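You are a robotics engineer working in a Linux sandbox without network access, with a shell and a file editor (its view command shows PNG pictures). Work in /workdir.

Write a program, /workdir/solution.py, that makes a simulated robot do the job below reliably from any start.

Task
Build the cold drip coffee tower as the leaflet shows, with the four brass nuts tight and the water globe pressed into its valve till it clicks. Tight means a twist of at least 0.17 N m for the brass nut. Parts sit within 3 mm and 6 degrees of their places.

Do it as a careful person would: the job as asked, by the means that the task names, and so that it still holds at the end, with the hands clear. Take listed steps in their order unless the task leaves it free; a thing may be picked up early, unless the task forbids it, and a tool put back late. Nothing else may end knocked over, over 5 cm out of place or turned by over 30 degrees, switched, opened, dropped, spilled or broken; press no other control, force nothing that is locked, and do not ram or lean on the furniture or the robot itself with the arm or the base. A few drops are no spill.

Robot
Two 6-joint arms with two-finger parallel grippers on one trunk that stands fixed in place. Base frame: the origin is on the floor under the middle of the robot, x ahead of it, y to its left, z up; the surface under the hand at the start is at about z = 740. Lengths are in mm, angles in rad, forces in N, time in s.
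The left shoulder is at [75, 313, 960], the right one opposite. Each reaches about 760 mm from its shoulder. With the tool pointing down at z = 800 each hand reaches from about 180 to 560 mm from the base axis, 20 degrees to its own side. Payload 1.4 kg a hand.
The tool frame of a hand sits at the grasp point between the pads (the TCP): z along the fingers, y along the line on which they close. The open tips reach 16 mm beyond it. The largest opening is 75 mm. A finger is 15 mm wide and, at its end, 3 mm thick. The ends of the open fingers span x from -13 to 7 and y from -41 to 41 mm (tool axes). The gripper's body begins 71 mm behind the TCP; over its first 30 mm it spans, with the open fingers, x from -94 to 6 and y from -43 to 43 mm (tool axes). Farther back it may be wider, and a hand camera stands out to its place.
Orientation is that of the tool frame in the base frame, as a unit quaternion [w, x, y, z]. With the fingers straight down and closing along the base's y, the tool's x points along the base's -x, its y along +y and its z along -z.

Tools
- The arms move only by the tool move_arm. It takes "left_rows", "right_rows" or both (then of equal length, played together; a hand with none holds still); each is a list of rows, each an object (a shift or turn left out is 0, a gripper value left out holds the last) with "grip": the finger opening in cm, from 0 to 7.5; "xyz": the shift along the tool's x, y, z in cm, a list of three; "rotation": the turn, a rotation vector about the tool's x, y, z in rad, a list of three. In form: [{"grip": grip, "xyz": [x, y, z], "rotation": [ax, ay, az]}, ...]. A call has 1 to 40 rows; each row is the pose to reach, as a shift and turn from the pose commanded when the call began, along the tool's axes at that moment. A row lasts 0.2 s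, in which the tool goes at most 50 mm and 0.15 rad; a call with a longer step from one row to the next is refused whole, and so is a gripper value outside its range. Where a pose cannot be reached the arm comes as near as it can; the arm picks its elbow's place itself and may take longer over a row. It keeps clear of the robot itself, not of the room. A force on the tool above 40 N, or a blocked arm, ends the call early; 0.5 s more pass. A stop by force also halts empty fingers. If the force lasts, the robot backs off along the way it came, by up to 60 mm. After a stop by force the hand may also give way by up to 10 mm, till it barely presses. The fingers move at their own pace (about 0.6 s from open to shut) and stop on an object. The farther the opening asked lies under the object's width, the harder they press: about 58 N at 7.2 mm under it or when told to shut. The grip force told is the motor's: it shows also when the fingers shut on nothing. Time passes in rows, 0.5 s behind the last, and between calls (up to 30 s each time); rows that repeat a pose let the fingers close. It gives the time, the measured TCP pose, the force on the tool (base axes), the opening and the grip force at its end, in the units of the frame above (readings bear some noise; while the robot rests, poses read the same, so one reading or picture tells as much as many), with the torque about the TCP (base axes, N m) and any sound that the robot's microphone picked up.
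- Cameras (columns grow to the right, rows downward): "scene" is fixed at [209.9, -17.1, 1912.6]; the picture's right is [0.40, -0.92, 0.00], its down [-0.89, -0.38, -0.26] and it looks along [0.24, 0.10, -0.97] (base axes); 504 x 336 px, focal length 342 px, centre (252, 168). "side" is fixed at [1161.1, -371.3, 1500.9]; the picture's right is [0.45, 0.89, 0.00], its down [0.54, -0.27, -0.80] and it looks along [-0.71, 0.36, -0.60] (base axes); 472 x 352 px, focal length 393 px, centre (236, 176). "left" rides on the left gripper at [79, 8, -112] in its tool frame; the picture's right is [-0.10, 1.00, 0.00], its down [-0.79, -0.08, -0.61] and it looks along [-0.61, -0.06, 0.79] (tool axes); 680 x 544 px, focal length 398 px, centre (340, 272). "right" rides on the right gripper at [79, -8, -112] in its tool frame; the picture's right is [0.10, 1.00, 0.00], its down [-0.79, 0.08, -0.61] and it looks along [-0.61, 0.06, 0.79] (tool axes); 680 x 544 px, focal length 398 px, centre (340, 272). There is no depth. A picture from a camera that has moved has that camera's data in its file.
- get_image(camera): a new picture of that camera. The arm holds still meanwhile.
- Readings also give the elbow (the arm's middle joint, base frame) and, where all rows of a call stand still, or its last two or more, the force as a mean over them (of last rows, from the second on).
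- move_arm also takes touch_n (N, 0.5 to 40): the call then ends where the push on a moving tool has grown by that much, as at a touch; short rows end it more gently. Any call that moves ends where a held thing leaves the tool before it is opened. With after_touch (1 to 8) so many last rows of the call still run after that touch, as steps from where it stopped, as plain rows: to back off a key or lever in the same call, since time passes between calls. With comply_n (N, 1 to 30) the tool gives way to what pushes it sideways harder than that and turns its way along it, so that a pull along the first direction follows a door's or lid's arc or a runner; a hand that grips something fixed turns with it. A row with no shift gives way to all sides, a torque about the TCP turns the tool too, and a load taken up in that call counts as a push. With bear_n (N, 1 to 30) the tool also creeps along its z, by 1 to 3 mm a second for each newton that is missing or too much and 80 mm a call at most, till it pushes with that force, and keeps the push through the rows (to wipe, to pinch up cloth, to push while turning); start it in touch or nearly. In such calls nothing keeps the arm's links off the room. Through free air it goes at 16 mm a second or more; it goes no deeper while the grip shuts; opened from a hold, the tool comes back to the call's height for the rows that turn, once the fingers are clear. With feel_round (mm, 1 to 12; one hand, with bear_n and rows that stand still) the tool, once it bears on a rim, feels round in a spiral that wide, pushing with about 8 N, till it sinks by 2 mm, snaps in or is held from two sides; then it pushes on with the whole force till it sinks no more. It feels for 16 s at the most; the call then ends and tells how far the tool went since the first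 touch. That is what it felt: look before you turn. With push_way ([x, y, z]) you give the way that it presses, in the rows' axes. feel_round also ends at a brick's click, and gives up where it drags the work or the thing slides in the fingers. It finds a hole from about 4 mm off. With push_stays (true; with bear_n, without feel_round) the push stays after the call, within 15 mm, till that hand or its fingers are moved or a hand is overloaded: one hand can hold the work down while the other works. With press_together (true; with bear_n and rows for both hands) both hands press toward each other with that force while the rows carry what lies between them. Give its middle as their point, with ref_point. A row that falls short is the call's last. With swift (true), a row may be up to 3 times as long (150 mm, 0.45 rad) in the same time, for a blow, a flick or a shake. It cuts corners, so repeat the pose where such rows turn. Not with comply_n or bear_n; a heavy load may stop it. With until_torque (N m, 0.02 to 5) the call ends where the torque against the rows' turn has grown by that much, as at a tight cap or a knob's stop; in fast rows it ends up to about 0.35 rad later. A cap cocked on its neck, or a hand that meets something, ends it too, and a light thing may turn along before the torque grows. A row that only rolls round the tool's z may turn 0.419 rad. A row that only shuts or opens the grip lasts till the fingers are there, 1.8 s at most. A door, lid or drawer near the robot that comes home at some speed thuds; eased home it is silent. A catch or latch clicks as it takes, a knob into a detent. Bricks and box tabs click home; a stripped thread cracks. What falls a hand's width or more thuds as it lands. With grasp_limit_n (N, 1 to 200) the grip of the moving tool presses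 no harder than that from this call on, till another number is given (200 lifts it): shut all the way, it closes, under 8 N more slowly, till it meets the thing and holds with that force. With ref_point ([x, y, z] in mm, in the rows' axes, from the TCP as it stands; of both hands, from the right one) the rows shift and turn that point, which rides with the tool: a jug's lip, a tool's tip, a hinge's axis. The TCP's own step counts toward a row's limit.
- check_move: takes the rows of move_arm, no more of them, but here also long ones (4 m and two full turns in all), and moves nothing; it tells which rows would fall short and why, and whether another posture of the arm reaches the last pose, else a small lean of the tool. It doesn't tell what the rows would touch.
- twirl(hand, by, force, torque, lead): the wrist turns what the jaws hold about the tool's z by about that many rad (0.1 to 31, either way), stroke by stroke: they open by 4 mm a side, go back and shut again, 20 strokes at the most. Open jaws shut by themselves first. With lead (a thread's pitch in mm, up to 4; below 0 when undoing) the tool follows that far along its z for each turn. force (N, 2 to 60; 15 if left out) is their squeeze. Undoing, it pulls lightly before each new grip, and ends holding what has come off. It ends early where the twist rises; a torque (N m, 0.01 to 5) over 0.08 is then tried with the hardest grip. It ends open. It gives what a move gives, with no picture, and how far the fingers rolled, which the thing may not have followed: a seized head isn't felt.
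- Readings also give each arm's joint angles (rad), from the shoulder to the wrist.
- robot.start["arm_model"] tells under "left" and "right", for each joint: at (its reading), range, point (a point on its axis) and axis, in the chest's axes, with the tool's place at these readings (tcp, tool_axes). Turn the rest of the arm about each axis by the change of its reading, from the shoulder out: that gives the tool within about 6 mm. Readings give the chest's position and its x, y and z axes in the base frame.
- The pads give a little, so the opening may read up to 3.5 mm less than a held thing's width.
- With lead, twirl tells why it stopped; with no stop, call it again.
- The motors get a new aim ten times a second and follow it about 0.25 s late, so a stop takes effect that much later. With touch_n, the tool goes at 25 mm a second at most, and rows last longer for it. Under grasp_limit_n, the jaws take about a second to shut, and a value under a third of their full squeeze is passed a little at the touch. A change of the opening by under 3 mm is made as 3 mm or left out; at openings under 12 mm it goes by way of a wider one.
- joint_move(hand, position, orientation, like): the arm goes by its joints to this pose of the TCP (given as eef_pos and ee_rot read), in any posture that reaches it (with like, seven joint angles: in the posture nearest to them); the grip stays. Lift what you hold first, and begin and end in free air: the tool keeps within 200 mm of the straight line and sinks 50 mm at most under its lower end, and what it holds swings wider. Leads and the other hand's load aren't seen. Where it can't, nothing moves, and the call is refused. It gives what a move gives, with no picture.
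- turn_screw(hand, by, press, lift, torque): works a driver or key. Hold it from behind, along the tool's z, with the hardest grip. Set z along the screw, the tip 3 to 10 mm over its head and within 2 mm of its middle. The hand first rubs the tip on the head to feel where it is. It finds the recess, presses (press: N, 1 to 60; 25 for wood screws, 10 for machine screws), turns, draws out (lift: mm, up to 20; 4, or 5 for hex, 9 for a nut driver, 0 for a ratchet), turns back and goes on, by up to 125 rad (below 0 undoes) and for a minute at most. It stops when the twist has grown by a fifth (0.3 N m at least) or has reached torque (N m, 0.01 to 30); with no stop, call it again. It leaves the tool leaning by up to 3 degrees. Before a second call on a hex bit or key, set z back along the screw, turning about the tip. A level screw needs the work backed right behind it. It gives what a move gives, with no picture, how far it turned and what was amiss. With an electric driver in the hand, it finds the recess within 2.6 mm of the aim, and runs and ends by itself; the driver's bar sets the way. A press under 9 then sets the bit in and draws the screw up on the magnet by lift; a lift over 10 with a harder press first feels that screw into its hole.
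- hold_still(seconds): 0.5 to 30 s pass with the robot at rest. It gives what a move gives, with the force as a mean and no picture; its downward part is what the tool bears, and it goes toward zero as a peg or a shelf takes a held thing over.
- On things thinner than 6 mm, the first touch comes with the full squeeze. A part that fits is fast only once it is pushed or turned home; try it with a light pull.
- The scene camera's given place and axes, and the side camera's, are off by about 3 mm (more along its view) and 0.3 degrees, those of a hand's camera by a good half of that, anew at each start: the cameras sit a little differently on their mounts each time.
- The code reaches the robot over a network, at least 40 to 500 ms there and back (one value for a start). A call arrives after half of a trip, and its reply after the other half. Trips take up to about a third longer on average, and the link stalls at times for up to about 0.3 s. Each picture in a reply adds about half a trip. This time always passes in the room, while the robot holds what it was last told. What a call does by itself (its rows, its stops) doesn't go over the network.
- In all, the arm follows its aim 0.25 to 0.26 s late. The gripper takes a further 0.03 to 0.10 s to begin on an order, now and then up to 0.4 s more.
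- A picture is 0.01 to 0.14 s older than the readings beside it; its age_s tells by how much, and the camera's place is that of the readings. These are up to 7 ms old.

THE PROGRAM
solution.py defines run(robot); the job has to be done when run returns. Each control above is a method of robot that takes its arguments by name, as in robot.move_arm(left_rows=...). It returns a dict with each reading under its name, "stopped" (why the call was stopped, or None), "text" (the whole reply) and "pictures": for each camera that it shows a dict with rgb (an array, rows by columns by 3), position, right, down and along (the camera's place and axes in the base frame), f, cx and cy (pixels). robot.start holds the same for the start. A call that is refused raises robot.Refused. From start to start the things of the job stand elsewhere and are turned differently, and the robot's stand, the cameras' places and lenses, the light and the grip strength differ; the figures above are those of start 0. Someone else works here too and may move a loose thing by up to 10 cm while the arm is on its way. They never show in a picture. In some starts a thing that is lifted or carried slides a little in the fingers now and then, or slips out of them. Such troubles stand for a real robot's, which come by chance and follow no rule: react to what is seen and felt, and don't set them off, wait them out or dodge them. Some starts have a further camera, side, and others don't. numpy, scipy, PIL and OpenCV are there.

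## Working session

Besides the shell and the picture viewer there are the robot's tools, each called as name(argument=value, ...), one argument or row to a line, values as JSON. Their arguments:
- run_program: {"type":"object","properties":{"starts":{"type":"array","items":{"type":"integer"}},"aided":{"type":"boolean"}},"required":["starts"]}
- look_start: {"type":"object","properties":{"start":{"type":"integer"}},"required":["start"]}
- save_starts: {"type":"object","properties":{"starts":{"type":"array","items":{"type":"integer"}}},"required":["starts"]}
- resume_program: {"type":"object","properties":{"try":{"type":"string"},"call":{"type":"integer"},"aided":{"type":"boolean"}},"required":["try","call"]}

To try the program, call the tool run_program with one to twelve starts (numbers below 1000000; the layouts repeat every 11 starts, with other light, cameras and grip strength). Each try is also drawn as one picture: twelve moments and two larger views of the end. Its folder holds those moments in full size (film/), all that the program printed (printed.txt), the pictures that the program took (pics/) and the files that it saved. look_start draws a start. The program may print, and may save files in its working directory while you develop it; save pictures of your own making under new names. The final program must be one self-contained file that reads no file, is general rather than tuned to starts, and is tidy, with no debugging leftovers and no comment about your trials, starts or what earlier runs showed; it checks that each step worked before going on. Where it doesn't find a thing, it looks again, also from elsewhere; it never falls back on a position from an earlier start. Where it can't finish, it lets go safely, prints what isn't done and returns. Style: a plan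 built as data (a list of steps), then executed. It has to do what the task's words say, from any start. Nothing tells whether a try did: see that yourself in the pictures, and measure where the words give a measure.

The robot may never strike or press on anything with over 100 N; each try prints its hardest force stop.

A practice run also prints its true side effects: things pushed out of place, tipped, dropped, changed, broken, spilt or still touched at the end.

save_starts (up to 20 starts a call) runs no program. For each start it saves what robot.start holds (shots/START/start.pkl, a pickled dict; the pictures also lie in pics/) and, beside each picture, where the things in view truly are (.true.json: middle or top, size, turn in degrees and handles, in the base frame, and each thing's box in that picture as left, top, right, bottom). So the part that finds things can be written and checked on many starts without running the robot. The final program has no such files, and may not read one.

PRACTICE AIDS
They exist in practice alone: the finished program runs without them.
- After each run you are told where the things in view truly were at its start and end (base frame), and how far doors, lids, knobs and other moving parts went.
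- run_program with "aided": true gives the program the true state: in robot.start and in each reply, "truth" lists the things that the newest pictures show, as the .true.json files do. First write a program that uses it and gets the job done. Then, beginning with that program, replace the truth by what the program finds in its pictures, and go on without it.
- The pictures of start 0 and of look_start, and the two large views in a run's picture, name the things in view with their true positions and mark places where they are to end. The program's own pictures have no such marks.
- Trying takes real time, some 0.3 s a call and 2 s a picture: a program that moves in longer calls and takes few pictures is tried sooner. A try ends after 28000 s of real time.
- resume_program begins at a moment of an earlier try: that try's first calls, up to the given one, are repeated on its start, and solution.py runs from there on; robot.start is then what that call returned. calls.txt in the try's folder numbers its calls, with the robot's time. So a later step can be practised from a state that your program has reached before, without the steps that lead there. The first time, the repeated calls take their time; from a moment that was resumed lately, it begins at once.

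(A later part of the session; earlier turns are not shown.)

```bash
cd /workdir && ls && wc -l src/*.py dev/*.py && cat src/a_geom.py src/b_shape.py src/c_parts.py
```

```text
dev
pics
runs
shots
solution.py
src
start0
v
  149 src/a_geom.py
   96 src/b_shape.py
   29 src/c_parts.py
  151 src/d_view.py
  142 src/e_world.py
   57 dev/an.py
    8 dev/build.py
  567 dev/core.py
   27 dev/geo.py
   47 dev/kin.py
   24 dev/kin0.py
   15 dev/m.py
   42 dev/rec.py
   17 dev/t.py
  110 dev/vis.py
 1481 total
"""Builds the cold drip coffee tower.

Every part is known by its shape and is tracked by its edges in the pictures. One Kalman filter
holds the places of the parts together with the errors of the arms and cameras, so each look
also calibrates the hand that took it. PLAN, at the end of the file, lists the leaflet's steps.
Lengths are in mm and angles in rad; a pose is a 4 x 4 matrix.
"""
import itertools

import cv2
import numpy as np
from scipy.spatial import ConvexHull
from scipy.spatial.transform import Rotation

TABLE = 740.0
UP = np.array([0.0, 0.0, 1.0])


class Trouble(Exception):
    """A step did not come out as it should."""


# ---------------------------------------------------------------------------------- geometry

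def rx(a):
    c, s = np.cos(a), np.sin(a)
    return np.array([[1, 0, 0], [0, c, -s], [0, s, c]])


def ry(a):
    c, s = np.cos(a), np.sin(a)
    return np.array([[c, 0, s], [0, 1, 0], [-s, 0, c]])


def rz(a):
    c, s = np.cos(a), np.sin(a)
    return np.array([[c, -s, 0], [s, c, 0], [0, 0, 1]])


def pose(R, p):
    T = np.eye(4)
    T[:3, :3], T[:3, 3] = R, p
    return T


def at(x, y, z, yaw=0.0):
    return pose(rz(yaw), (x, y, z))


def inv(T):
    return pose(T[:3, :3].T, -T[:3, :3].T @ T[:3, 3])


def exp(x):
    """The pose of a shift and a rotation vector."""
    return pose(cv2.Rodrigues(np.array(x[3:], float))[0], x[:3])


def log(T):
    return np.r_[T[:3, 3], Rotation.from_matrix(T[:3, :3]).as_rotvec()]


def adjoint(T):
    """Carries a small shift and turn from the frame T into the frame that T is given in."""
    R, p = T[:3, :3], T[:3, 3]
    return np.block([[R, np.cross(p, R.T).T], [np.zeros((3, 3)), R]])


def apply(T, points):
    return np.asarray(points) @ T[:3, :3].T + T[:3, 3]


def shifted(T, by):
    return pose(T[:3, :3], T[:3, 3] + by)


def unit(v):
    return v / np.maximum(np.linalg.norm(v, axis=-1, keepdims=True), 1e-9)


def wrap(a, period=2 * np.pi):
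    return (a + period / 2) % period - period / 2


def yaw_of(T):
    return np.arctan2(T[1, 0] - T[0, 1], T[0, 0] + T[1, 1])


def lean_of(T):
    return np.arccos(np.clip(T[2, 2], -1, 1))


def hand_pose(point, heading, tilt):
    """A hand with level jaws whose fingers lean from straight down towards the heading."""
    return pose(rz(heading) @ ry(np.pi - tilt), point)


# -------------------------------------------------------------------------------- kinematics

SIDE = {"left": -1.0, "right": 1.0}
JOINT_LOW = np.array([-2.583, -1.536, 0.035, -1.536, 0.035, -2.059])
JOINT_HIGH = np.array([3.019, 2.059, 3.054, 1.536, 3.107, 2.059])
UPPER_ARM, FOREARM, WRIST, HAND = 264.0, np.array([-60.0, 0, 245]), 74.0, np.array([44.0, 0, 166.3])


def shoulder(side):
    return np.array([60.0, -300 * SIDE[side], 960.0])


def frames(side, q):
    """The frames of the six links, each at its joint, and of the tool."""
    s, out = SIDE[side], []
    R, p = np.eye(3), shoulder(side)
    for step, turn in (((0, 0, 0), rz(s * q[0])), ((20, 0, 0), ry(q[1])), ((0, 0, UPPER_ARM), ry(q[2])),
                       (FOREARM, ry(q[3])), ((0, 0, WRIST), rx(s * (q[4] - np.pi / 2))),
                       ((0, 0, 0), rz(s * q[5])), (HAND, np.eye(3))):
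        p, R = p + R @ step, R @ turn
        out.append(pose(R, p))
    return out


def forward(side, q):
    return frames(side, q)[-1]


def screws(side, q):
    """How the tool moves with each joint, as columns of shift (at the origin) and turn."""
    s, F = SIDE[side], frames(side, q)
    axes = np.array([s * F[0][:3, 2], F[1][:3, 1], F[2][:3, 1], F[3][:3, 1], s * F[4][:3, 0], s * F[5][:3, 2]])
    return np.c_[np.cross([T[:3, 3] for T in F[:6]], axes), axes].T


def inverse(side, T):
    """The joints for a tool pose, and the room (rad) that they leave to their limits and to full stretch."""
    s, fore = SIDE[side], np.linalg.norm(FOREARM)
    wrist = T[:3, 3] - T[:3, :3] @ HAND - shoulder(side)
    swing = np.arctan2(wrist[1], wrist[0])
    M = rz(-swing) @ T[:3, :3]
    pitch = wrap(np.arctan2(M[0, 2], M[2, 2]) - 2.1) + 2.1
    out, up = np.hypot(wrist[0], wrist[1]) - 20 - WRIST * np.sin(pitch), wrist[2] - WRIST * np.cos(pitch)
    cosine = (out ** 2 + up ** 2 - UPPER_ARM ** 2 - fore ** 2) / (2 * UPPER_ARM * fore)
    bend = np.arccos(np.clip(cosine, -1, 1))
    q2 = np.arctan2(out, up) - np.arctan2(fore * np.sin(bend), UPPER_ARM + fore * np.cos(bend))
    q3 = bend + np.arctan2(-FOREARM[0], FOREARM[2])
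    q = np.array([s * swing, q2, q3, pitch - q2 - q3, np.pi / 2 - s * np.arcsin(np.clip(M[1, 2], -1, 1)),
                  s * np.arctan2(M[1, 0], M[1, 1])])
    return q, min(np.min(q - JOINT_LOW), np.min(JOINT_HIGH - q), 1.2 * (0.99 - cosine))


# ------------------------------------------------------------------------------------ shapes

def circle(r, z, n=36):
    a = np.arange(n) * 2 * np.pi / n
    return np.c_[r * np.cos(a), r * np.sin(a), np.full(n, float(z))]


def rectangle(a, b, z, r=0.0):
    """The corners of an a by b rectangle at height z, rounded with radius r."""
    return np.array([[sx * (a / 2 - r) + r * np.cos(t + k * np.pi / 2), sy * (b / 2 - r) + r * np.sin(t + k * np.pi / 2), z]
                     for k, (sx, sy) in enumerate(((1, 1), (-1, 1), (-1, -1), (1, -1)))
                     for t in (np.linspace(0, np.pi / 2, 5) if r else [0])])


def box(x, y, z):
    return np.array(list(itertools.product(x, y, z)), float)


class Solid:
    """A convex lump: its faces as planes, a ball around it, and points spread over its skin."""

    def __init__(self, corners, opaque=True):
        self.hull, self.opaque = ConvexHull(corners), opaque
        planes = self.hull.equations
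        self.planes = planes[np.unique(np.round(planes, 3), axis=0, return_index=True)[1]]
        self.middle = (corners.min(0) + corners.max(0)) / 2
        self.radius = np.linalg.norm(corners - self.middle, axis=1).max()

    def skin(self, spacing):
        points = [self.hull.points[self.hull.vertices]]
        for corners in self.hull.points[self.hull.simplices]:
            n = int(np.linalg.norm(corners - np.roll(corners, 1, 0), axis=1).max() / spacing * 2) + 1
            points.append(np.array([(i, j, n - i - j) for i in range(n + 1) for j in range(n + 1 - i)]) @ corners / n)
        points = np.vstack(points)
        return points[np.unique(np.round(points / spacing), axis=0, return_index=True)[1]]

    def distance(self, points):
        """A lower bound of each point's distance; negative inside."""
        return (points @ self.planes[:, :3].T + self.planes[:, 3]).max(1)

    def hides(self, eye, points):
        towards = (points - eye) @ self.planes[:, :3].T
        t = -(self.planes[:, :3] @ eye + self.planes[:, 3] + 0.5) / np.where(np.abs(towards) < 1e-9, 1e-9, towards)
        return np.where(towards < 0, t, 0).max(1) < np.where(towards >= 0, t, 1).min(1)


class Shape:
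    """Convex solids, and samples along the edges that a camera can find.

    A sample is a point, its edge's direction, the normals of the two faces that meet there, and
    whether the edge is a crease, which shows also where it is not part of the outline.
    """

    def __init__(self, step=3.0):
        self.step, self.edges, self.solids, self._skin = step, np.zeros((0, 13)), [], None

    def edge(self, a, b, first=UP, second=UP, crease=True):
        n = max(1, round(np.linalg.norm(b - a) / self.step))
        samples = [np.r_[a + (b - a) * (i + 0.5) / n, unit(b - a), first, second, crease] for i in range(n)]
        self.edges = np.vstack([self.edges] + samples)
        return self

    def rim(self, loop, facing=UP):
        """A closed edge that is seen from one side; from all sides if it faces nowhere."""
        for a, b in zip(loop, np.roll(loop, -1, 0)):
            self.edge(a, b, facing, facing)
        return self

    def lump(self, *loops, opaque=True):
        """A solid whose edges are not looked for."""
        self.solids.append(Solid(np.vstack(loops), opaque))
        return self

    def outline(self, *loops, creases=True, where=lambda a, b: True):
        hull = ConvexHull(np.vstack(loops))
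        normals = hull.equations[:, :3]
        for i, corners in enumerate(hull.simplices):
            for k, j in enumerate(hull.neighbors[i]):
                a, b = hull.points[np.delete(corners, k)]
                if j > i and normals[i] @ normals[j] < 0.99999 and where(a, b):
                    self.edge(a, b, normals[i], normals[j], creases and normals[i] @ normals[j] < 0.8)
        return self

    def solid(self, *loops, opaque=True, **options):
        return self.lump(*loops, opaque=opaque).outline(*loops, **options)

    def skin(self):
        if self._skin is None:
            self._skin = np.vstack([solid.skin(9.0) for solid in self.solids])
        return self._skin


def upright_edges(a, b):
    return abs(a[2] - b[2]) > 0.1


# ------------------------------------------------------------------------------------- parts

CORNERS = [np.array([x, y, 0.0]) for x in (70, -70) for y in (45, -45)]


def base_shape():
    shape = Shape().solid(rectangle(174, 124, 0, 5.75), rectangle(174, 124, 24, 5.75))
    shape.outline(circle(45.15, 24), circle(45.15, 30.25)).rim(circle(40.05, 24))
    for corner in CORNERS:
        shape.rim(rectangle(11.1, 11.1, 23.5) + corner)
    shape.least = .45
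    return shape


def shelf_shape():
    shape = Shape().solid(rectangle(170, 120, 0, 6), rectangle(170, 120, 12, 6)).rim(circle(22.1, 12))
    for corner in CORNERS:
        shape.rim(rectangle(14.75, 14.75, 12) + corner)
    shape.least = .45
    return shape


def mount(side):
    """Where a hand's camera sits in the tool frame."""
    s = SIDE[side]
    axes = np.array([[0.098 * s, 0.995, 0], [-0.787, 0.077 * s, -0.612], [-0.609, 0.06 * s, 0.791]]).T
    return pose(Rotation.from_matrix(axes).as_matrix(), (79, -7.6 * s, -112))
```

```bash
cd /workdir && cat src/d_view.py src/e_world.py
```

```text
# ---------------------------------------------------------------------------------- pictures

class View:
    """One picture. Poses called X give a shape in the frame of the camera that took it."""

    def __init__(self, picture):
        self.rgb, self.f = picture["rgb"], picture["f"]
        self.centre = np.array([picture["cx"], picture["cy"]]) - 0.5
        self.size = np.array(self.rgb.shape[1::-1])
        self.image = cv2.GaussianBlur(16 * np.sqrt(self.rgb.astype(np.float32) + 8), (0, 0), 0.7)
        gx, gy = cv2.Sobel(self.image, -1, 1, 0) / 8, cv2.Sobel(self.image, -1, 0, 1) / 8
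        xx, yy, xy = (gx * gx).sum(2), (gy * gy).sum(2), (gx * gy).sum(2)
        self.grain = np.dstack([xx - yy, 2 * xy]) / (xx + yy + 9)[..., None]
        self._blurred = {}

    def project(self, points):
        return points[..., :2] / np.maximum(points[..., 2:], 1) * self.f + self.centre

    def inside(self, pixels, border=3):
        return ((pixels > border) & (pixels < self.size - 1 - border)).all(-1)

    def visible(self, shape, X, screens=()):
        """The shape's edge samples that are in sight. Screens are solids with their poses."""
        eye = inv(X)[:3, 3]
        edges = shape.edges
        first, second = (np.sum((edges[:, :3] - eye) * edges[:, k:k + 3], 1) < 1e-9 for k in (6, 9))
        edges = edges[(first ^ second) | ((edges[:, 12] > 0) & (first | second))]
        points = apply(X, edges[:, :3])
        keep = (points[:, 2] > 20) & self.inside(self.project(points))
        edges, points = edges[keep], points[keep]
        for solid, Y in [(solid, X) for solid in shape.solids if solid.opaque] + list(screens):
            rays, middle = unit(points), apply(Y, solid.middle)
            near = middle @ middle - (rays @ middle) ** 2 < solid.radius ** 2
            if near.any():
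                back = inv(Y)
                near[near] = solid.hides(back[:3, 3], apply(back, points[near]))
                edges, points = edges[~near], points[~near]
        return edges

    def trace(self, edges, X):
        """The pixels of edge samples and the directions across them."""
        points = apply(X, edges[:, :3])
        pixels = self.project(points)
        along = self.project(points + 0.1 * edges[:, 3:6] @ X[:3, :3].T) - pixels
        return pixels, unit(along[:, ::-1] * (1, -1))

    def slopes(self, points, directions, X):
        """How far the shape's points move along these picture directions with a shift and turn of X."""
        P = apply(X, points)
        G = (np.c_[directions, -np.sum(directions * P[:, :2], 1) / P[:, 2]] * self.f / P[:, 2:]) @ X[:3, :3]
        return np.c_[G, np.cross(points, G)]

    def scan(self, pixels, across, reach, blur):
        """How well the edges suit the picture at every shift within reach."""
        if (reach, blur) not in self._blurred:
            grain = cv2.GaussianBlur(self.grain, (0, 0), blur) * blur ** 0.5
            self._blurred[reach, blur] = [np.pad(grain[..., k], reach) for k in (0, 1)]
        straight, slant = self._blurred[reach, blur]
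        total = np.zeros((2 * reach + 1, 2 * reach + 1), np.float32)
        for (u, v), (a, b) in zip(np.round(pixels).astype(int), across.astype(np.float32)):
            window = np.s_[v:v + 2 * reach + 1, u:u + 2 * reach + 1]
            total += straight[window] * (a * a - b * b) + slant[window] * (2 * a * b)
        return total / len(pixels)

    def colours(self, pixels, image=None):
        pixels = np.atleast_2d(pixels).astype(np.float32)
        grid = pixels if pixels.ndim == 3 else pixels[None]
        out = cv2.remap(self.image if image is None else image, grid[..., 0], grid[..., 1], cv2.INTER_LINEAR,
                        borderMode=cv2.BORDER_REPLICATE)
        return out if pixels.ndim == 3 else out[0]

    def match(self, pixels, across, reach):
        """For each sample, the way to the likeliest edge across it, and that edge's strength (0 to 1)."""
        steps = np.arange(-reach - 1, reach + 1.1, 0.5)
        line = pixels[:, None] + across[:, None] * steps[:, None]
        along = (across[:, ::-1] * (1, -1))[:, None]
        profile = sum(self.colours(line + k * along) for k in (-1.2, 0, 1.2)) / 3
        slope = np.linalg.norm(profile[:, 2:] - profile[:, :-2], axis=2)
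        before, here, after, steps = slope[:, :-2], slope[:, 1:-1], slope[:, 2:], steps[2:-2]
        merit = np.where((here >= before) & (here > after), here / (here + 6), 0) * np.exp(-0.8 * (steps / reach) ** 2)
        best = np.arange(len(pixels)), merit.argmax(1)
        before, here, after = before[best], here[best], after[best]
        way = steps[best[1]] + 0.25 * (before - after) / np.minimum(before - 2 * here + after, -1e-6)
        found = merit[best] > 0
        return np.where(found, way, 0), np.where(found, here ** 2 / (here ** 2 + 9), 0)

    def refine(self, shape, X, expected, spread, screens, reaches):
        """Fits X to the edges, held back by the covariance of the expected pose."""
        prior = np.linalg.inv(spread)
        for reach in reaches:
            edges = self.visible(shape, X, screens)
            if len(edges) < MIN_SAMPLES:
                return None
            pixels, across = self.trace(edges, X)
            way, strength = self.match(pixels, across, reach)
            found = pixels + across * way[:, None]
            for _ in range(4):
                miss = np.sum((found - self.project(apply(X, edges[:, :3]))) * across, 1)
                J = self.slopes(edges[:, :3], across, X)
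                weight = strength / (1 + (miss / (0.35 * reach)) ** 2) ** 2
                info, pull = J.T @ (J * weight[:, None]), J.T @ (weight * miss)
                step = np.linalg.solve(info + prior, pull - prior @ log(inv(expected) @ X))
                X = X @ exp(step)
        offset = log(inv(expected) @ X)
        return Fit(X, float(np.mean(strength * np.exp(-miss ** 2))), edges[:, :3], info,
                   pull + info @ (offset - step), float(offset @ prior @ offset))

    def search(self, shape, expected, spread, screens):
        """The best fit of a shape around its expected pose, as far out as the covariance allows."""
        edges = self.visible(shape, expected, screens)
        seen = edges if len(edges) >= MIN_SAMPLES else shape.edges
        middle, root = seen[:, :3].mean(0), np.linalg.cholesky(spread)
        if apply(expected, middle)[2] < 20:
            return None
        G = self.slopes(np.array([middle, middle]), np.eye(2), expected)
        across = self.trace(seen, expected)[1]
        warp = np.sqrt(np.mean(np.sum(((self.slopes(seen[:, :3], across, expected) - across @ G) @ root) ** 2, 1)))
        shift = G @ spread @ G.T + 0.25 * np.eye(2)
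        drift = np.sqrt(np.linalg.eigvalsh(shift)[1])
        reach, blur = int(np.clip(3.5 * drift + 2, 5, 30)), 1.0 if warp < 1.5 else 2.0
        grid = np.stack(np.meshgrid(*[np.arange(-reach, reach + 1)] * 2), -1)
        gain = spread @ G.T @ np.linalg.inv(shift)
        rng, starts = np.random.default_rng(0), []
        for k in range(int(np.clip(2 * warp ** 2 + (drift / 5) ** 2, 1, 160))):
            x = root @ rng.normal(size=6) * min(k, 1)
            X = expected @ exp(x)
            sample = self.visible(shape, X, screens)
            if len(sample) < max(MIN_SAMPLES, 0.4 * len(edges)):
                continue
            shifts = grid + G @ x
            merit = self.scan(*self.trace(sample[::len(sample) // 200 + 1], X), reach, blur)
            merit = merit - 0.004 * np.sum(shifts @ np.linalg.inv(shift) * shifts, -1)
            way = grid[np.unravel_index(merit.argmax(), merit.shape)]
            slope = self.slopes(np.array([middle, middle]), np.eye(2), X)
            starts.append((merit.max(), X @ exp(gain @ np.linalg.solve(slope @ gain, way))))
        starts = [X for _, X in sorted(starts, key=lambda start: -start[0])[:4]]
        fits = [self.refine(shape, X, expected, spread, screens, (6, 4, 3, 2, 2) if warp > 1 else (3, 2, 2))
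                for X in starts]
        return max(filter(None, fits), key=lambda fit: fit.score - 0.004 * fit.surprise, default=None)


MIN_SAMPLES = 14


class Fit:
    """A shape found in a picture: its pose, the share of its edges that matched, and what that tells."""

    def __init__(self, X, score, points, info, pull, surprise):
        self.X, self.score, self.points, self.info, self.pull, self.surprise = X, score, points, info, pull, surprise


# -------------------------------------------------------------------- what is where: the filter

class Belief:
    """An error-state Kalman filter over everything whose pose is uncertain."""

    def __init__(self):
        self.P, self.members = np.zeros((0, 0)), []

    def enrol(self, member, sigma):
        n = len(self.P)
        self.P = np.pad(self.P, (0, len(sigma)))
        self.members.append(member)
        span = slice(n, n + len(sigma))
        self.reset(span, np.diag(np.square(sigma)))
        return span

    def reset(self, span, covariance):
        self.P[span, :] = self.P[:, span] = 0
        self.P[span, span] = covariance

    def loosen(self, span, sigma):
        self.P[span, span] += np.diag(np.square(sigma))

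    def update(self, H, info, pull, floor):
        """Takes in a measurement of H x given in information form; floor is its least covariance."""
        spread = H @ self.P @ H.T + floor
        gain = self.P @ H.T @ np.linalg.inv(np.eye(len(H)) + info @ spread)
        change = gain @ pull
        self.P = self.P - gain @ info @ H @ self.P
        self.P = (self.P + self.P.T) / 2
        for member in self.members:
            member.correct(change[member.span])


class Body:
    """A rigid thing, posed in the frame of what carries it (None: the room)."""

    def __init__(self, belief, name, shape, carrier, T, sigma):
        self.belief, self.name, self.shape, self.carrier, self.T = belief, name, shape, carrier, T
        self.span = belief.enrol(self, sigma)

    def pose(self):
        return self.carrier.pose() @ self.T if self.carrier else self.T

    def jacobian(self):
        H = self.carrier.jacobian() if self.carrier else np.zeros((6, len(self.belief.P)))
        H[:, self.span] += adjoint(self.pose())
        return H

    def correct(self, change):
        self.T = self.T @ exp(change)

    def put(self, carrier, T, sigma, axes=np.eye(4)):
        """Hands the body to a carrier. Sigma is meant in a frame that is given in the body's own."""
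        self.carrier, self.T = carrier, T
        self.belief.reset(self.span, adjoint(axes) @ np.diag(np.square(sigma)) @ adjoint(axes).T)

    def loosen(self, shift, turn):
        """Allows for the body having slid and turned on its support."""
        self.belief.loosen(self.span, (shift, shift, 0, 0, 0, turn))

    def rides_on(self, other):
        return self is other or (isinstance(self.carrier, Body) and self.carrier.rides_on(other)) or self.carrier is other


class ArmModel:
    """Where an arm truly is for its readings: joint offsets, play, sag, and the seat of its shoulder."""

    OFFSET = np.array([0.015, 0.015, 0.02, 0.06, 0.04, 0.025])
    PLAY = np.array([0.0015, 0.0015, 0.002, 0.003, 0.003, 0.004])
    SAG = np.array([0.0, 0.006, 0.008, 0.012, 0.012, 0.0])
    SEAT = np.array([14.0, 10.0, 8.0, 0.006, 0.006, 0.001])

    def __init__(self, belief, side):
        self.belief, self.side, self.errors = belief, side, np.zeros(24)
        self.span = belief.enrol(self, np.r_[self.OFFSET, self.PLAY, self.SAG, self.SEAT])
        self.q = None

    def correct(self, change):
        self.errors += change

    def moved_to(self, q):
        """New readings; what was learnt about the play fades with the way that the joints have gone."""
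        if self.q is not None:
            keep = np.exp(-np.abs(q - self.q) / 0.25 - np.linalg.norm(q - self.q) / 0.8)
            play, P = slice(self.span.start + 6, self.span.start + 12), self.belief.P
            self.errors[6:12] *= keep
            P[play, :] *= keep[:, None]
            P[:, play] *= keep
            self.belief.loosen(play, self.PLAY * np.sqrt(1 - keep ** 2))
        self.q = q

    def levers(self, q):
        """The lever of the hand's weight about each joint, in units of 300 mm."""
        S, hand = screws(self.side, q), apply(forward(self.side, q), -0.5 * HAND)
        return -(S[:3].T + np.cross(S[3:].T, hand))[:, 2] / 300

    def joint_errors(self, q):
        return self.errors[:6] + self.errors[6:12] + self.errors[12:18] * self.levers(q)

    def seat(self):
        T = pose(np.eye(3), shoulder(self.side))
        return T @ exp(self.errors[18:]) @ inv(T)

    def frames(self, q=None):
        q = self.q if q is None else q
        seat = self.seat()
        return [seat @ T for T in frames(self.side, q + self.joint_errors(q))]

    def pose(self, q=None):
        return self.frames(q)[-1]

    def jacobian(self):
        S = adjoint(self.seat()) @ screws(self.side, self.q + self.joint_errors(self.q))
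        H = np.zeros((6, len(self.belief.P)))
        H[:, self.span] = np.c_[S, S, S * self.levers(self.q), adjoint(self.seat() @ pose(np.eye(3), shoulder(self.side)))]
        return H

    def solve(self, T):
        """The readings at which the tool is truly at T, and the room that is left there."""
        q, room = inverse(self.side, inv(self.seat()) @ T)
        reading = q - self.joint_errors(q)
        return reading, min(room, inverse(self.side, forward(self.side, reading))[1])


def observe(view, camera, body, screens, least=None):
    """Looks for a body in a view and, if it is found, lets the filter learn from it."""
    belief, W = body.belief, body.pose()
    expected = inv(camera.pose()) @ W
    H = adjoint(inv(W)) @ (body.jacobian() - camera.jacobian())
    floor = np.diag(np.square([0.12, 0.12, 0.12, 0.001, 0.001, 0.001]))
    fit = view.search(body.shape, expected, H @ belief.P @ H.T + floor, screens)
    if fit is None or fit.score < (least or body.shape.least) or fit.surprise > 40:
        return False, fit
    middle = fit.points.mean(0)
    ray, size = middle - inv(fit.X)[:3, 3], np.sqrt(np.linalg.eigvalsh(np.cov(fit.points.T))[1])
    depth = np.r_[ray * np.linalg.norm(ray) / view.f * 0.15 / size, 0, 0, 0]
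    share = min(1.0, 60 / len(fit.points))
    belief.update(H, fit.info * share, fit.pull * share, floor + np.outer(depth, depth))
    return True, fit
```

```bash
cd /workdir && cat dev/an.py dev/rec.py dev/build.py dev/m.py; cat solution.py; ls runs runs/006_start0 runs/006_start0/pics shots/0 shots/0/pics
```

```text
from core import *
import pickle,json,glob,time
np.set_printoptions(precision=3,suppress=True,linewidth=170)
def cam_pose(p): return pose(Rotation.from_matrix(np.array([p['right'],p['down'],p['along']]).T).as_matrix(),p['position'])
def pic(f):
    p=json.load(open(f[:-3]+'json'));p['rgb']=np.ascontiguousarray(cv2.imread(f)[:,:,::-1]);return p
def truth(tr,name,j=0,z=740):
    t=[t for t in tr if t['name']==name][j];return at(*t['centre'][:2],z,np.radians(t['yaw']))
def start_truth(s):
    T={}
    for f in sorted(glob.glob(f'/workdir/shots/{s%11}/pics/*.true.json'))[::-1]:
        for t in json.load(open(f))['things']: T.setdefault((t['name'],tuple(t['centre'])),t)
    return list(T.values())
def draw(view,items,sc=2,im=None,screens=(),col=(255,0,255)):
    im=cv2.resize(view.rgb[:,:,::-1],None,fx=sc,fy=sc,interpolation=cv2.INTER_CUBIC) if im is None else im
    for sh,X in items:
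        for u in view.trace(view.visible(sh,X,screens),X)[0]: cv2.circle(im,tuple(np.round(((u+.5)*sc-.5)*16).astype(int)),12,col,-1,cv2.LINE_AA,4)
    return im
def sheet(ims,cols,out='/workdir/v/a.png'):
    H=max(i.shape[0] for i in ims);W=max(i.shape[1] for i in ims)
    ims=[cv2.copyMakeBorder(i,0,H-i.shape[0],0,W-i.shape[1],0) for i in ims]
    while len(ims)%cols: ims.append(ims[0]*0)
    cv2.imwrite(out,np.vstack([np.hstack(ims[i:i+cols]) for i in range(0,len(ims),cols)]))
def rectify(view,X,box,ppm=6,origin=(0,0,0),axes=((1,0,0),(0,1,0)),grid=0):
    xs=np.arange(box[0],box[1],1/ppm);ys=np.arange(box[3],box[2],-1/ppm);G=np.stack(np.meshgrid(xs,ys),-1).reshape(-1,2)
    M=view.project(apply(X,G@np.array(axes,float)+origin)).reshape(len(ys),len(xs),2).astype(np.float32)
    im=cv2.remap(np.ascontiguousarray(view.rgb[:,:,::-1]),M[...,0],M[...,1],cv2.INTER_CUBIC)
    if grid:
        for y in range(int(np.ceil(box[2]/grid))*grid,box[3],grid):
            r=int((box[3]-y)*ppm);im[r:r+1,::6]=(0,0,255);cv2.putText(im,str(y),(0,r),0,.4,(0,0,255))
        for x in range(int(np.ceil(box[0]/grid))*grid,box[1],grid): im[::6,int((x-box[0])*ppm)]=(0,0,255)
    return im
def edge_score(v,sh,X,screens=()):
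    e=v.visible(sh,X,screens)
    if len(e)==0: return 0,0
    d,w=v.match(*v.trace(e,X),2);return np.sum(w*np.exp(-d*d/(2*.6**2))),len(e)
def tune(make,p,views,keys=None,steps=(1,.5,.25,.1),sig=(3,3,.3,.003,.003,.05)):
    "views: [view, X, screens]"
    exp0=[e[1].copy() for e in views]
    def tot(p):
        sh=make(**p);a=np.sum([edge_score(v,sh,X,sc) for v,X,sc in views],0);return a[0]/a[1]
    for st in steps:
      for rep in range(2):
        sh=make(**p)
        if sig is not None:
          for e,X0 in zip(views,exp0):
            f=e[0].refine(sh,e[1],X0,np.diag(np.square(sig)),e[2],(4,3,2))
            if f: e[1]=f.X
        b=tot(p)
        for key in keys or p:
            for sg in(1,-1):
                while True:
                    q=dict(p);q[key]+=sg*st;c=tot(q)
                    if c<=b: break
                    p,b=q,c
    print(round(b,3),{k:round(v,2) for k,v in p.items()},flush=True)
    return p
import pickle,time
from kin import *
class Rec:
    def __init__(s,robot):
        s.r=robot;s.start=robot.start;s.Refused=robot.Refused;s.log=[('start',{},robot.start)];s.last=robot.start
        s.cmd={h:read(robot.start,h) for h in SIDE}
    def __getattr__(s,n):
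        def f(**k):
            t=time.time();r=getattr(s.r,n)(**k);r['real']=time.time()-t;r['cmd']={h:s.cmd[h].copy() for h in SIDE};s.log.append((n,k,r))
            if 'left_eef_pos' in r: s.last=r
            return r
        return f
    def save(s): pickle.dump(s.log,open('log.pkl','wb'))
    def jm(s,h,T):
        old=s.cmd[h];s.cmd[h]=T.copy()
        try: return s.joint_move(hand=h,position=[float(v) for v in T[:3,3]],orientation=quat(T[:3,:3]))
        except s.Refused as e: s.cmd[h]=old;print('refused',e,T[:3,3],margin(h,T))
    def path(s,h,Ts,grip=None,**k):
        rows=[]
        for T in Ts:
            D=inv(s.cmd[h])@T;row={'xyz':[float(v)/10 for v in D[:3,3]],'rotation':[float(v) for v in Rot.from_matrix(D[:3,:3]).as_rotvec()]}
            if grip is not None: row['grip']=grip/10
            rows.append(row)
        s.cmd[h]=Ts[-1].copy()
        return s.move_arm(**{h+'_rows':rows},**k)
    def lin(s,h,T,step=25,grip=None,hold=0,**k):
        A=s.cmd[h];w=Rot.from_matrix(A[:3,:3].T@T[:3,:3]).as_rotvec()
        n=max(1,int(np.ceil(max(np.linalg.norm(T[:3,3]-A[:3,3])/step,np.linalg.norm(w)/0.12))))
        Ts=[pose(A[:3,:3]@Rot.from_rotvec(w*i/n).as_matrix(),A[:3,3]+(T[:3,3]-A[:3,3])*i/n) for i in range(1,n+1)]+[T]*hold
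        return s.path(h,Ts,grip,**k)
    def show(s,h,tag=''):
        r=s.last;T=read(r,h);q=np.delete(r[h+'_joint angles'],2)
        print(tag,'t',r['clock'],'p',T[:3,3],'dp',T[:3,3]-s.cmd[h][:3,3],'dq(mrad)',np.round((q-ik(h,s.cmd[h])[0])*1000),'F',r[h+'_ft_force'],'M',r[h+'_torque'],'w',r[h+'_gripper_width'],r[h+'_grip_force'],r['stopped'] or '')
def shift(T,d):
    T=T.copy();T[:3,3]+=d;return T
def jl(R,h,T,hold=0,**k):
    a=ik(h,R.cmd[h])[0];b=ik(h,T)[0];n=1
    while True:
        Ts=[fk(h,a+(b-a)*i/n) for i in range(n+1)]
        if all(np.linalg.norm(A[:3,3]-B[:3,3])<45 and Rot.from_matrix(A[:3,:3].T@B[:3,:3]).magnitude()<.14 for A,B in zip(Ts,Ts[1:])): break
        n+=1
    return R.path(h,Ts[1:]+[Ts[-1]]*hold,**k)
#!/usr/bin/env python3
"build.py [tail.py]: src/*.py -> dev/core.py ; solution.py = core + dev tail, or the final file"
import glob,sys
src=''.join(open(f).read() for f in sorted(glob.glob('/workdir/src/*.py')))
open('/workdir/dev/core.py','w').write(src)
if len(sys.argv)>1:
    tail='' if sys.argv[1]=='final' else '\n\n'+''.join(open(f).read() for f in sys.argv[1:])
    open('/workdir/solution.py','w').write(src.rstrip()+'\n'+tail)
#!/usr/bin/env python3
"montage: m.py out cols scale [crop=x0,y0,x1,y1] files..."
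import sys,cv2,numpy as np,os
out,cols,sc=sys.argv[1],int(sys.argv[2]),float(sys.argv[3]);fs=sys.argv[4:];crop=None
ims=[]
for f in fs:
    if f.startswith('crop='): crop=[int(v) for v in f[5:].split(',')];continue
    im=cv2.imread(f)
    if crop: im=im[crop[1]:crop[3],crop[0]:crop[2]]
    im=cv2.resize(im,None,fx=sc,fy=sc,interpolation=cv2.INTER_CUBIC if sc>1 else cv2.INTER_AREA)
    cv2.putText(im,os.path.basename(f)[:-4],(3,14),0,.5,(0,255,255),1);ims.append(im)
H=max(i.shape[0] for i in ims);W=max(i.shape[1] for i in ims)
ims=[cv2.copyMakeBorder(i,0,H-i.shape[0],0,W-i.shape[1],0) for i in ims]
while len(ims)%cols: ims.append(ims[0]*0)
cv2.imwrite(out,np.vstack([np.hstack(ims[i:i+cols]) for i in range(0,len(ims),cols)]))
import sys,os,time,pickle
sys.path.insert(0,'/workdir/dev')
from rec import *
DB=np.array([5,14,12,10,6,6])/1000
def run(robot):
    sys.stdout=open('out.txt','w')
    R=Rec(robot);rng=np.random.default_rng(1)
    tr={}
    for t in robot.start['truth']: tr.setdefault(t['name'],[]).append(t)
    c=lambda n,i=0:np.array(tr[n][i]['centre'])
    R.jm('left',tool([330,330,1020],0,0.3));R.jm('right',tool([300,-380,1020],0,0.3))
    h='left';V=[]
    while len(V)<44:
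        tg=[c('stone tower base'),c('stone tower base'),c('tower shelf'),c('tower shelf',1)][rng.integers(4)]
        yaw=np.arctan2(tg[1]-300,tg[0]-60)+rng.uniform(-1,1)
        T=aim(h,tg,rng.uniform(240,420),yaw,rng.uniform(.1,.8),(rng.uniform(250,430),rng.uniform(90,160)),rng.uniform(-.2,.2))
        C=(T@CAM[h])[:3,3];zmin=min(C[2],T[2,3])
        if margin(h,T)>.1 and zmin>(950 if max(C[1],T[1,3])>100 else 880): V.append(T)
    while V:
        q=ik(h,R.cmd[h])[0];T=V.pop(int(np.argmin([np.linalg.norm(ik(h,T)[0]-q) for T in V])))
        jl(R,h,T,hold=1);R.get_image(camera=h)
    jl(R,h,tool([430,130,1000],-.6,.5))
    for g in (75,50,25,0,75):
        R.path(h,[R.cmd[h]]*4,grip=g);R.get_image(camera=h)
    for Tl in (tool([450,40,1000],0,.6),tool([400,40,1000],-1.2,.3)):
        jl(R,h,Tl);tg=Tl[:3,3]-60*Tl[:3,2]
        jl(R,'right',aim('right',tg,280,1.1,1.0,(340,120)));R.get_image(camera='right')
    jl(R,h,tool([330,330,1020],0,0.3))
    h='right'
    for k in range(12):
        T=tool([450,-80,950]+rng.uniform(-30,30,3),.4+rng.uniform(-.2,.2),.7+rng.uniform(-.1,.1));q=ik(h,T)[0]
        jl(R,h,T);R.show(h,'plain ')
        rep,A=[(1,np.linspace(2.2,.4,10)),(2,np.linspace(1.6,.5,7)),(1,np.linspace(3,.5,16))][k%3]
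        R.path(h,[fk(h,q+DB*a*(-1)**i) for i,a in enumerate(A) for _ in range(rep)]+[T]);R.show(h,f'dith{k%3} ')
    R.save();sys.stdout.flush()
runs:
002_start5
003_start0
004_start0
005_start0
006_start0
006_start3
006_start4
006_start6
007_start0
007_start6
007_start7

runs/006_start0:
calls.txt
film
film.png
log.pkl
pics
printed.txt
solution.py

runs/006_start0/pics:
000_left.json
000_left.png
000_right.json
000_right.png
000_scene.json
000_scene.png
000_side.json
000_side.png
006_right.json
006_right.png
010_right.json
010_right.png
015_right.json
015_right.png
020_right.json
020_right.png
025_right.json
025_right.png
030_right.json
030_right.png
034_right.json
034_right.png
039_right.json
039_right.png
044_right.json
044_right.png
051_left.json
051_left.png
056_left.json
056_left.png
060_left.json
060_left.png
065_left.json
065_left.png
070_left.json
070_left.png
074_left.json
074_left.png

shots/0:
pics
start.pkl

shots/0/pics:
000_left.json
000_left.png
000_left.true.json
000_right.json
000_right.png
000_right.true.json
000_scene.json
000_scene.png
000_scene.true.json
000_side.json
000_side.png
000_side.true.json
```

```bash
cd /workdir && python3 dev/m.py v/a.png 4 0.6 runs/006_start0/pics/0[0-9][0-9]_right.png runs/006_start0/pics/0[5-9][0-9]_left.png; cat shots/0/pics/000_scene.true.json | head -c 5000
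```

```text
{"time_s": 0.0, "things": [{"name": "stone tower base", "centre": [507.0, 21.0, 754.0], "size": [174.0, 124.0, 29.0], "yaw": -82.0, "tilt": 0, "foot_top_z": [740.0, 769.0], "box": [249, 154, 306, 201]}, {"name": "amber carafe", "centre": [440.0, -147.0, 785.0], "size": [78.0, 78.0, 90.0], "yaw": -102.0, "tilt": 0, "foot_top_z": [740.0, 830.0], "box": [304, 201, 330, 226]}, {"name": "dark pillar", "centre": [390.0, 399.0, 825.0], "size": [20.0, 20.0, 160.0], "yaw": -94.0, "tilt": 0, "foot_top_z": [745.0, 905.0], "box": [152, 150, 168, 168]}, {"name": "pale pillar", "centre": [440.0, 396.0, 825.0], "size": [20.0, 20.0, 132.0], "yaw": -94.0, "tilt": 0, "foot_top_z": [759.0, 891.0], "box": [162, 139, 176, 156]}, {"name": "dark pillar", "centre": [386.0, 349.0, 825.0], "size": [20.0, 20.0, 160.0], "yaw": -94.0, "tilt": 0, "foot_top_z": [745.0, 905.0], "box": [166, 158, 181, 175]}, {"name": "pale pillar", "centre": [436.0, 346.0, 825.0], "size": [20.0, 20.0, 132.0], "yaw": -94.0, "tilt": 0, "foot_top_z": [759.0, 891.0], "box": [175, 146, 189, 163]}, {"name": "dark pillar", "centre": [383.0, 300.0, 825.0], "size": [20.0, 20.0, 160.0], "yaw": -94.0, "tilt": 0, "foot_top_z": [745.0, 905.0], "box": [180, 165, 194, 181]}, {"name": "pale pillar", "centre": [433.0, 296.0, 825.0], "size": [20.0, 20.0, 132.0], "yaw": -94.0, "tilt": 0, "foot_top_z": [759.0, 891.0], "box": [188, 153, 201, 169]}, {"name": "dark pillar", "centre": [379.0, 250.0, 825.0], "size": [20.0, 20.0, 160.0], "yaw": -94.0, "tilt": 0, "foot_top_z": [745.0, 905.0], "box": [193, 172, 206, 188]}, {"name": "pale pillar", "centre": [429.0, 246.0, 825.0], "size": [20.0, 20.0, 132.0], "yaw": -94.0, "tilt": 0, "foot_top_z": [759.0, 891.0], "box": [201, 159, 214, 175]}, {"name": "tower shelf", "centre": [635.0, 226.0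, 746.0], "size": [170.0, 120.0, 12.0], "yaw": -2.0, "tilt": 0, "foot_top_z": [740.0, 752.0], "box": [215, 100, 264, 152]}, {"name": "tower shelf", "centre": [584.0, 385.0, 746.0], "size": [170.0, 120.0, 12.0], "yaw": -7.0, "tilt": 0, "foot_top_z": [740.0, 752.0], "box": [168, 96, 220, 148]}, {"name": "glass grounds cup", "centre": [659.0, -15.0, 796.0], "size": [54.0, 54.0, 92.0], "yaw": -68.0, "tilt": 0, "foot_top_z": [750.0, 842.0], "box": [296, 128, 315, 148]}, {"name": "white filter disc", "centre": [544.0, -144.0, 778.0], "size": [47.0, 47.0, 76.0], "yaw": -71.0, "tilt": 0, "foot_top_z": [740.0, 816.0], "box": [318, 180, 332, 194]}, {"name": "brass drip valve", "centre": [691.0, -90.0, 777.0], "size": [54.0, 50.0, 50.0], "yaw": -68.0, "tilt": 0, "foot_top_z": [752.0, 802.0], "box": [320, 134, 336, 148]}, {"name": "globe lid", "centre": [520.0, -346.0, 756.0], "size": [56.0, 56.0, 32.0], "yaw": -79.0, "tilt": 0, "foot_top_z": [740.0, 772.0], "box": [370, 208, 387, 225]}]}
```

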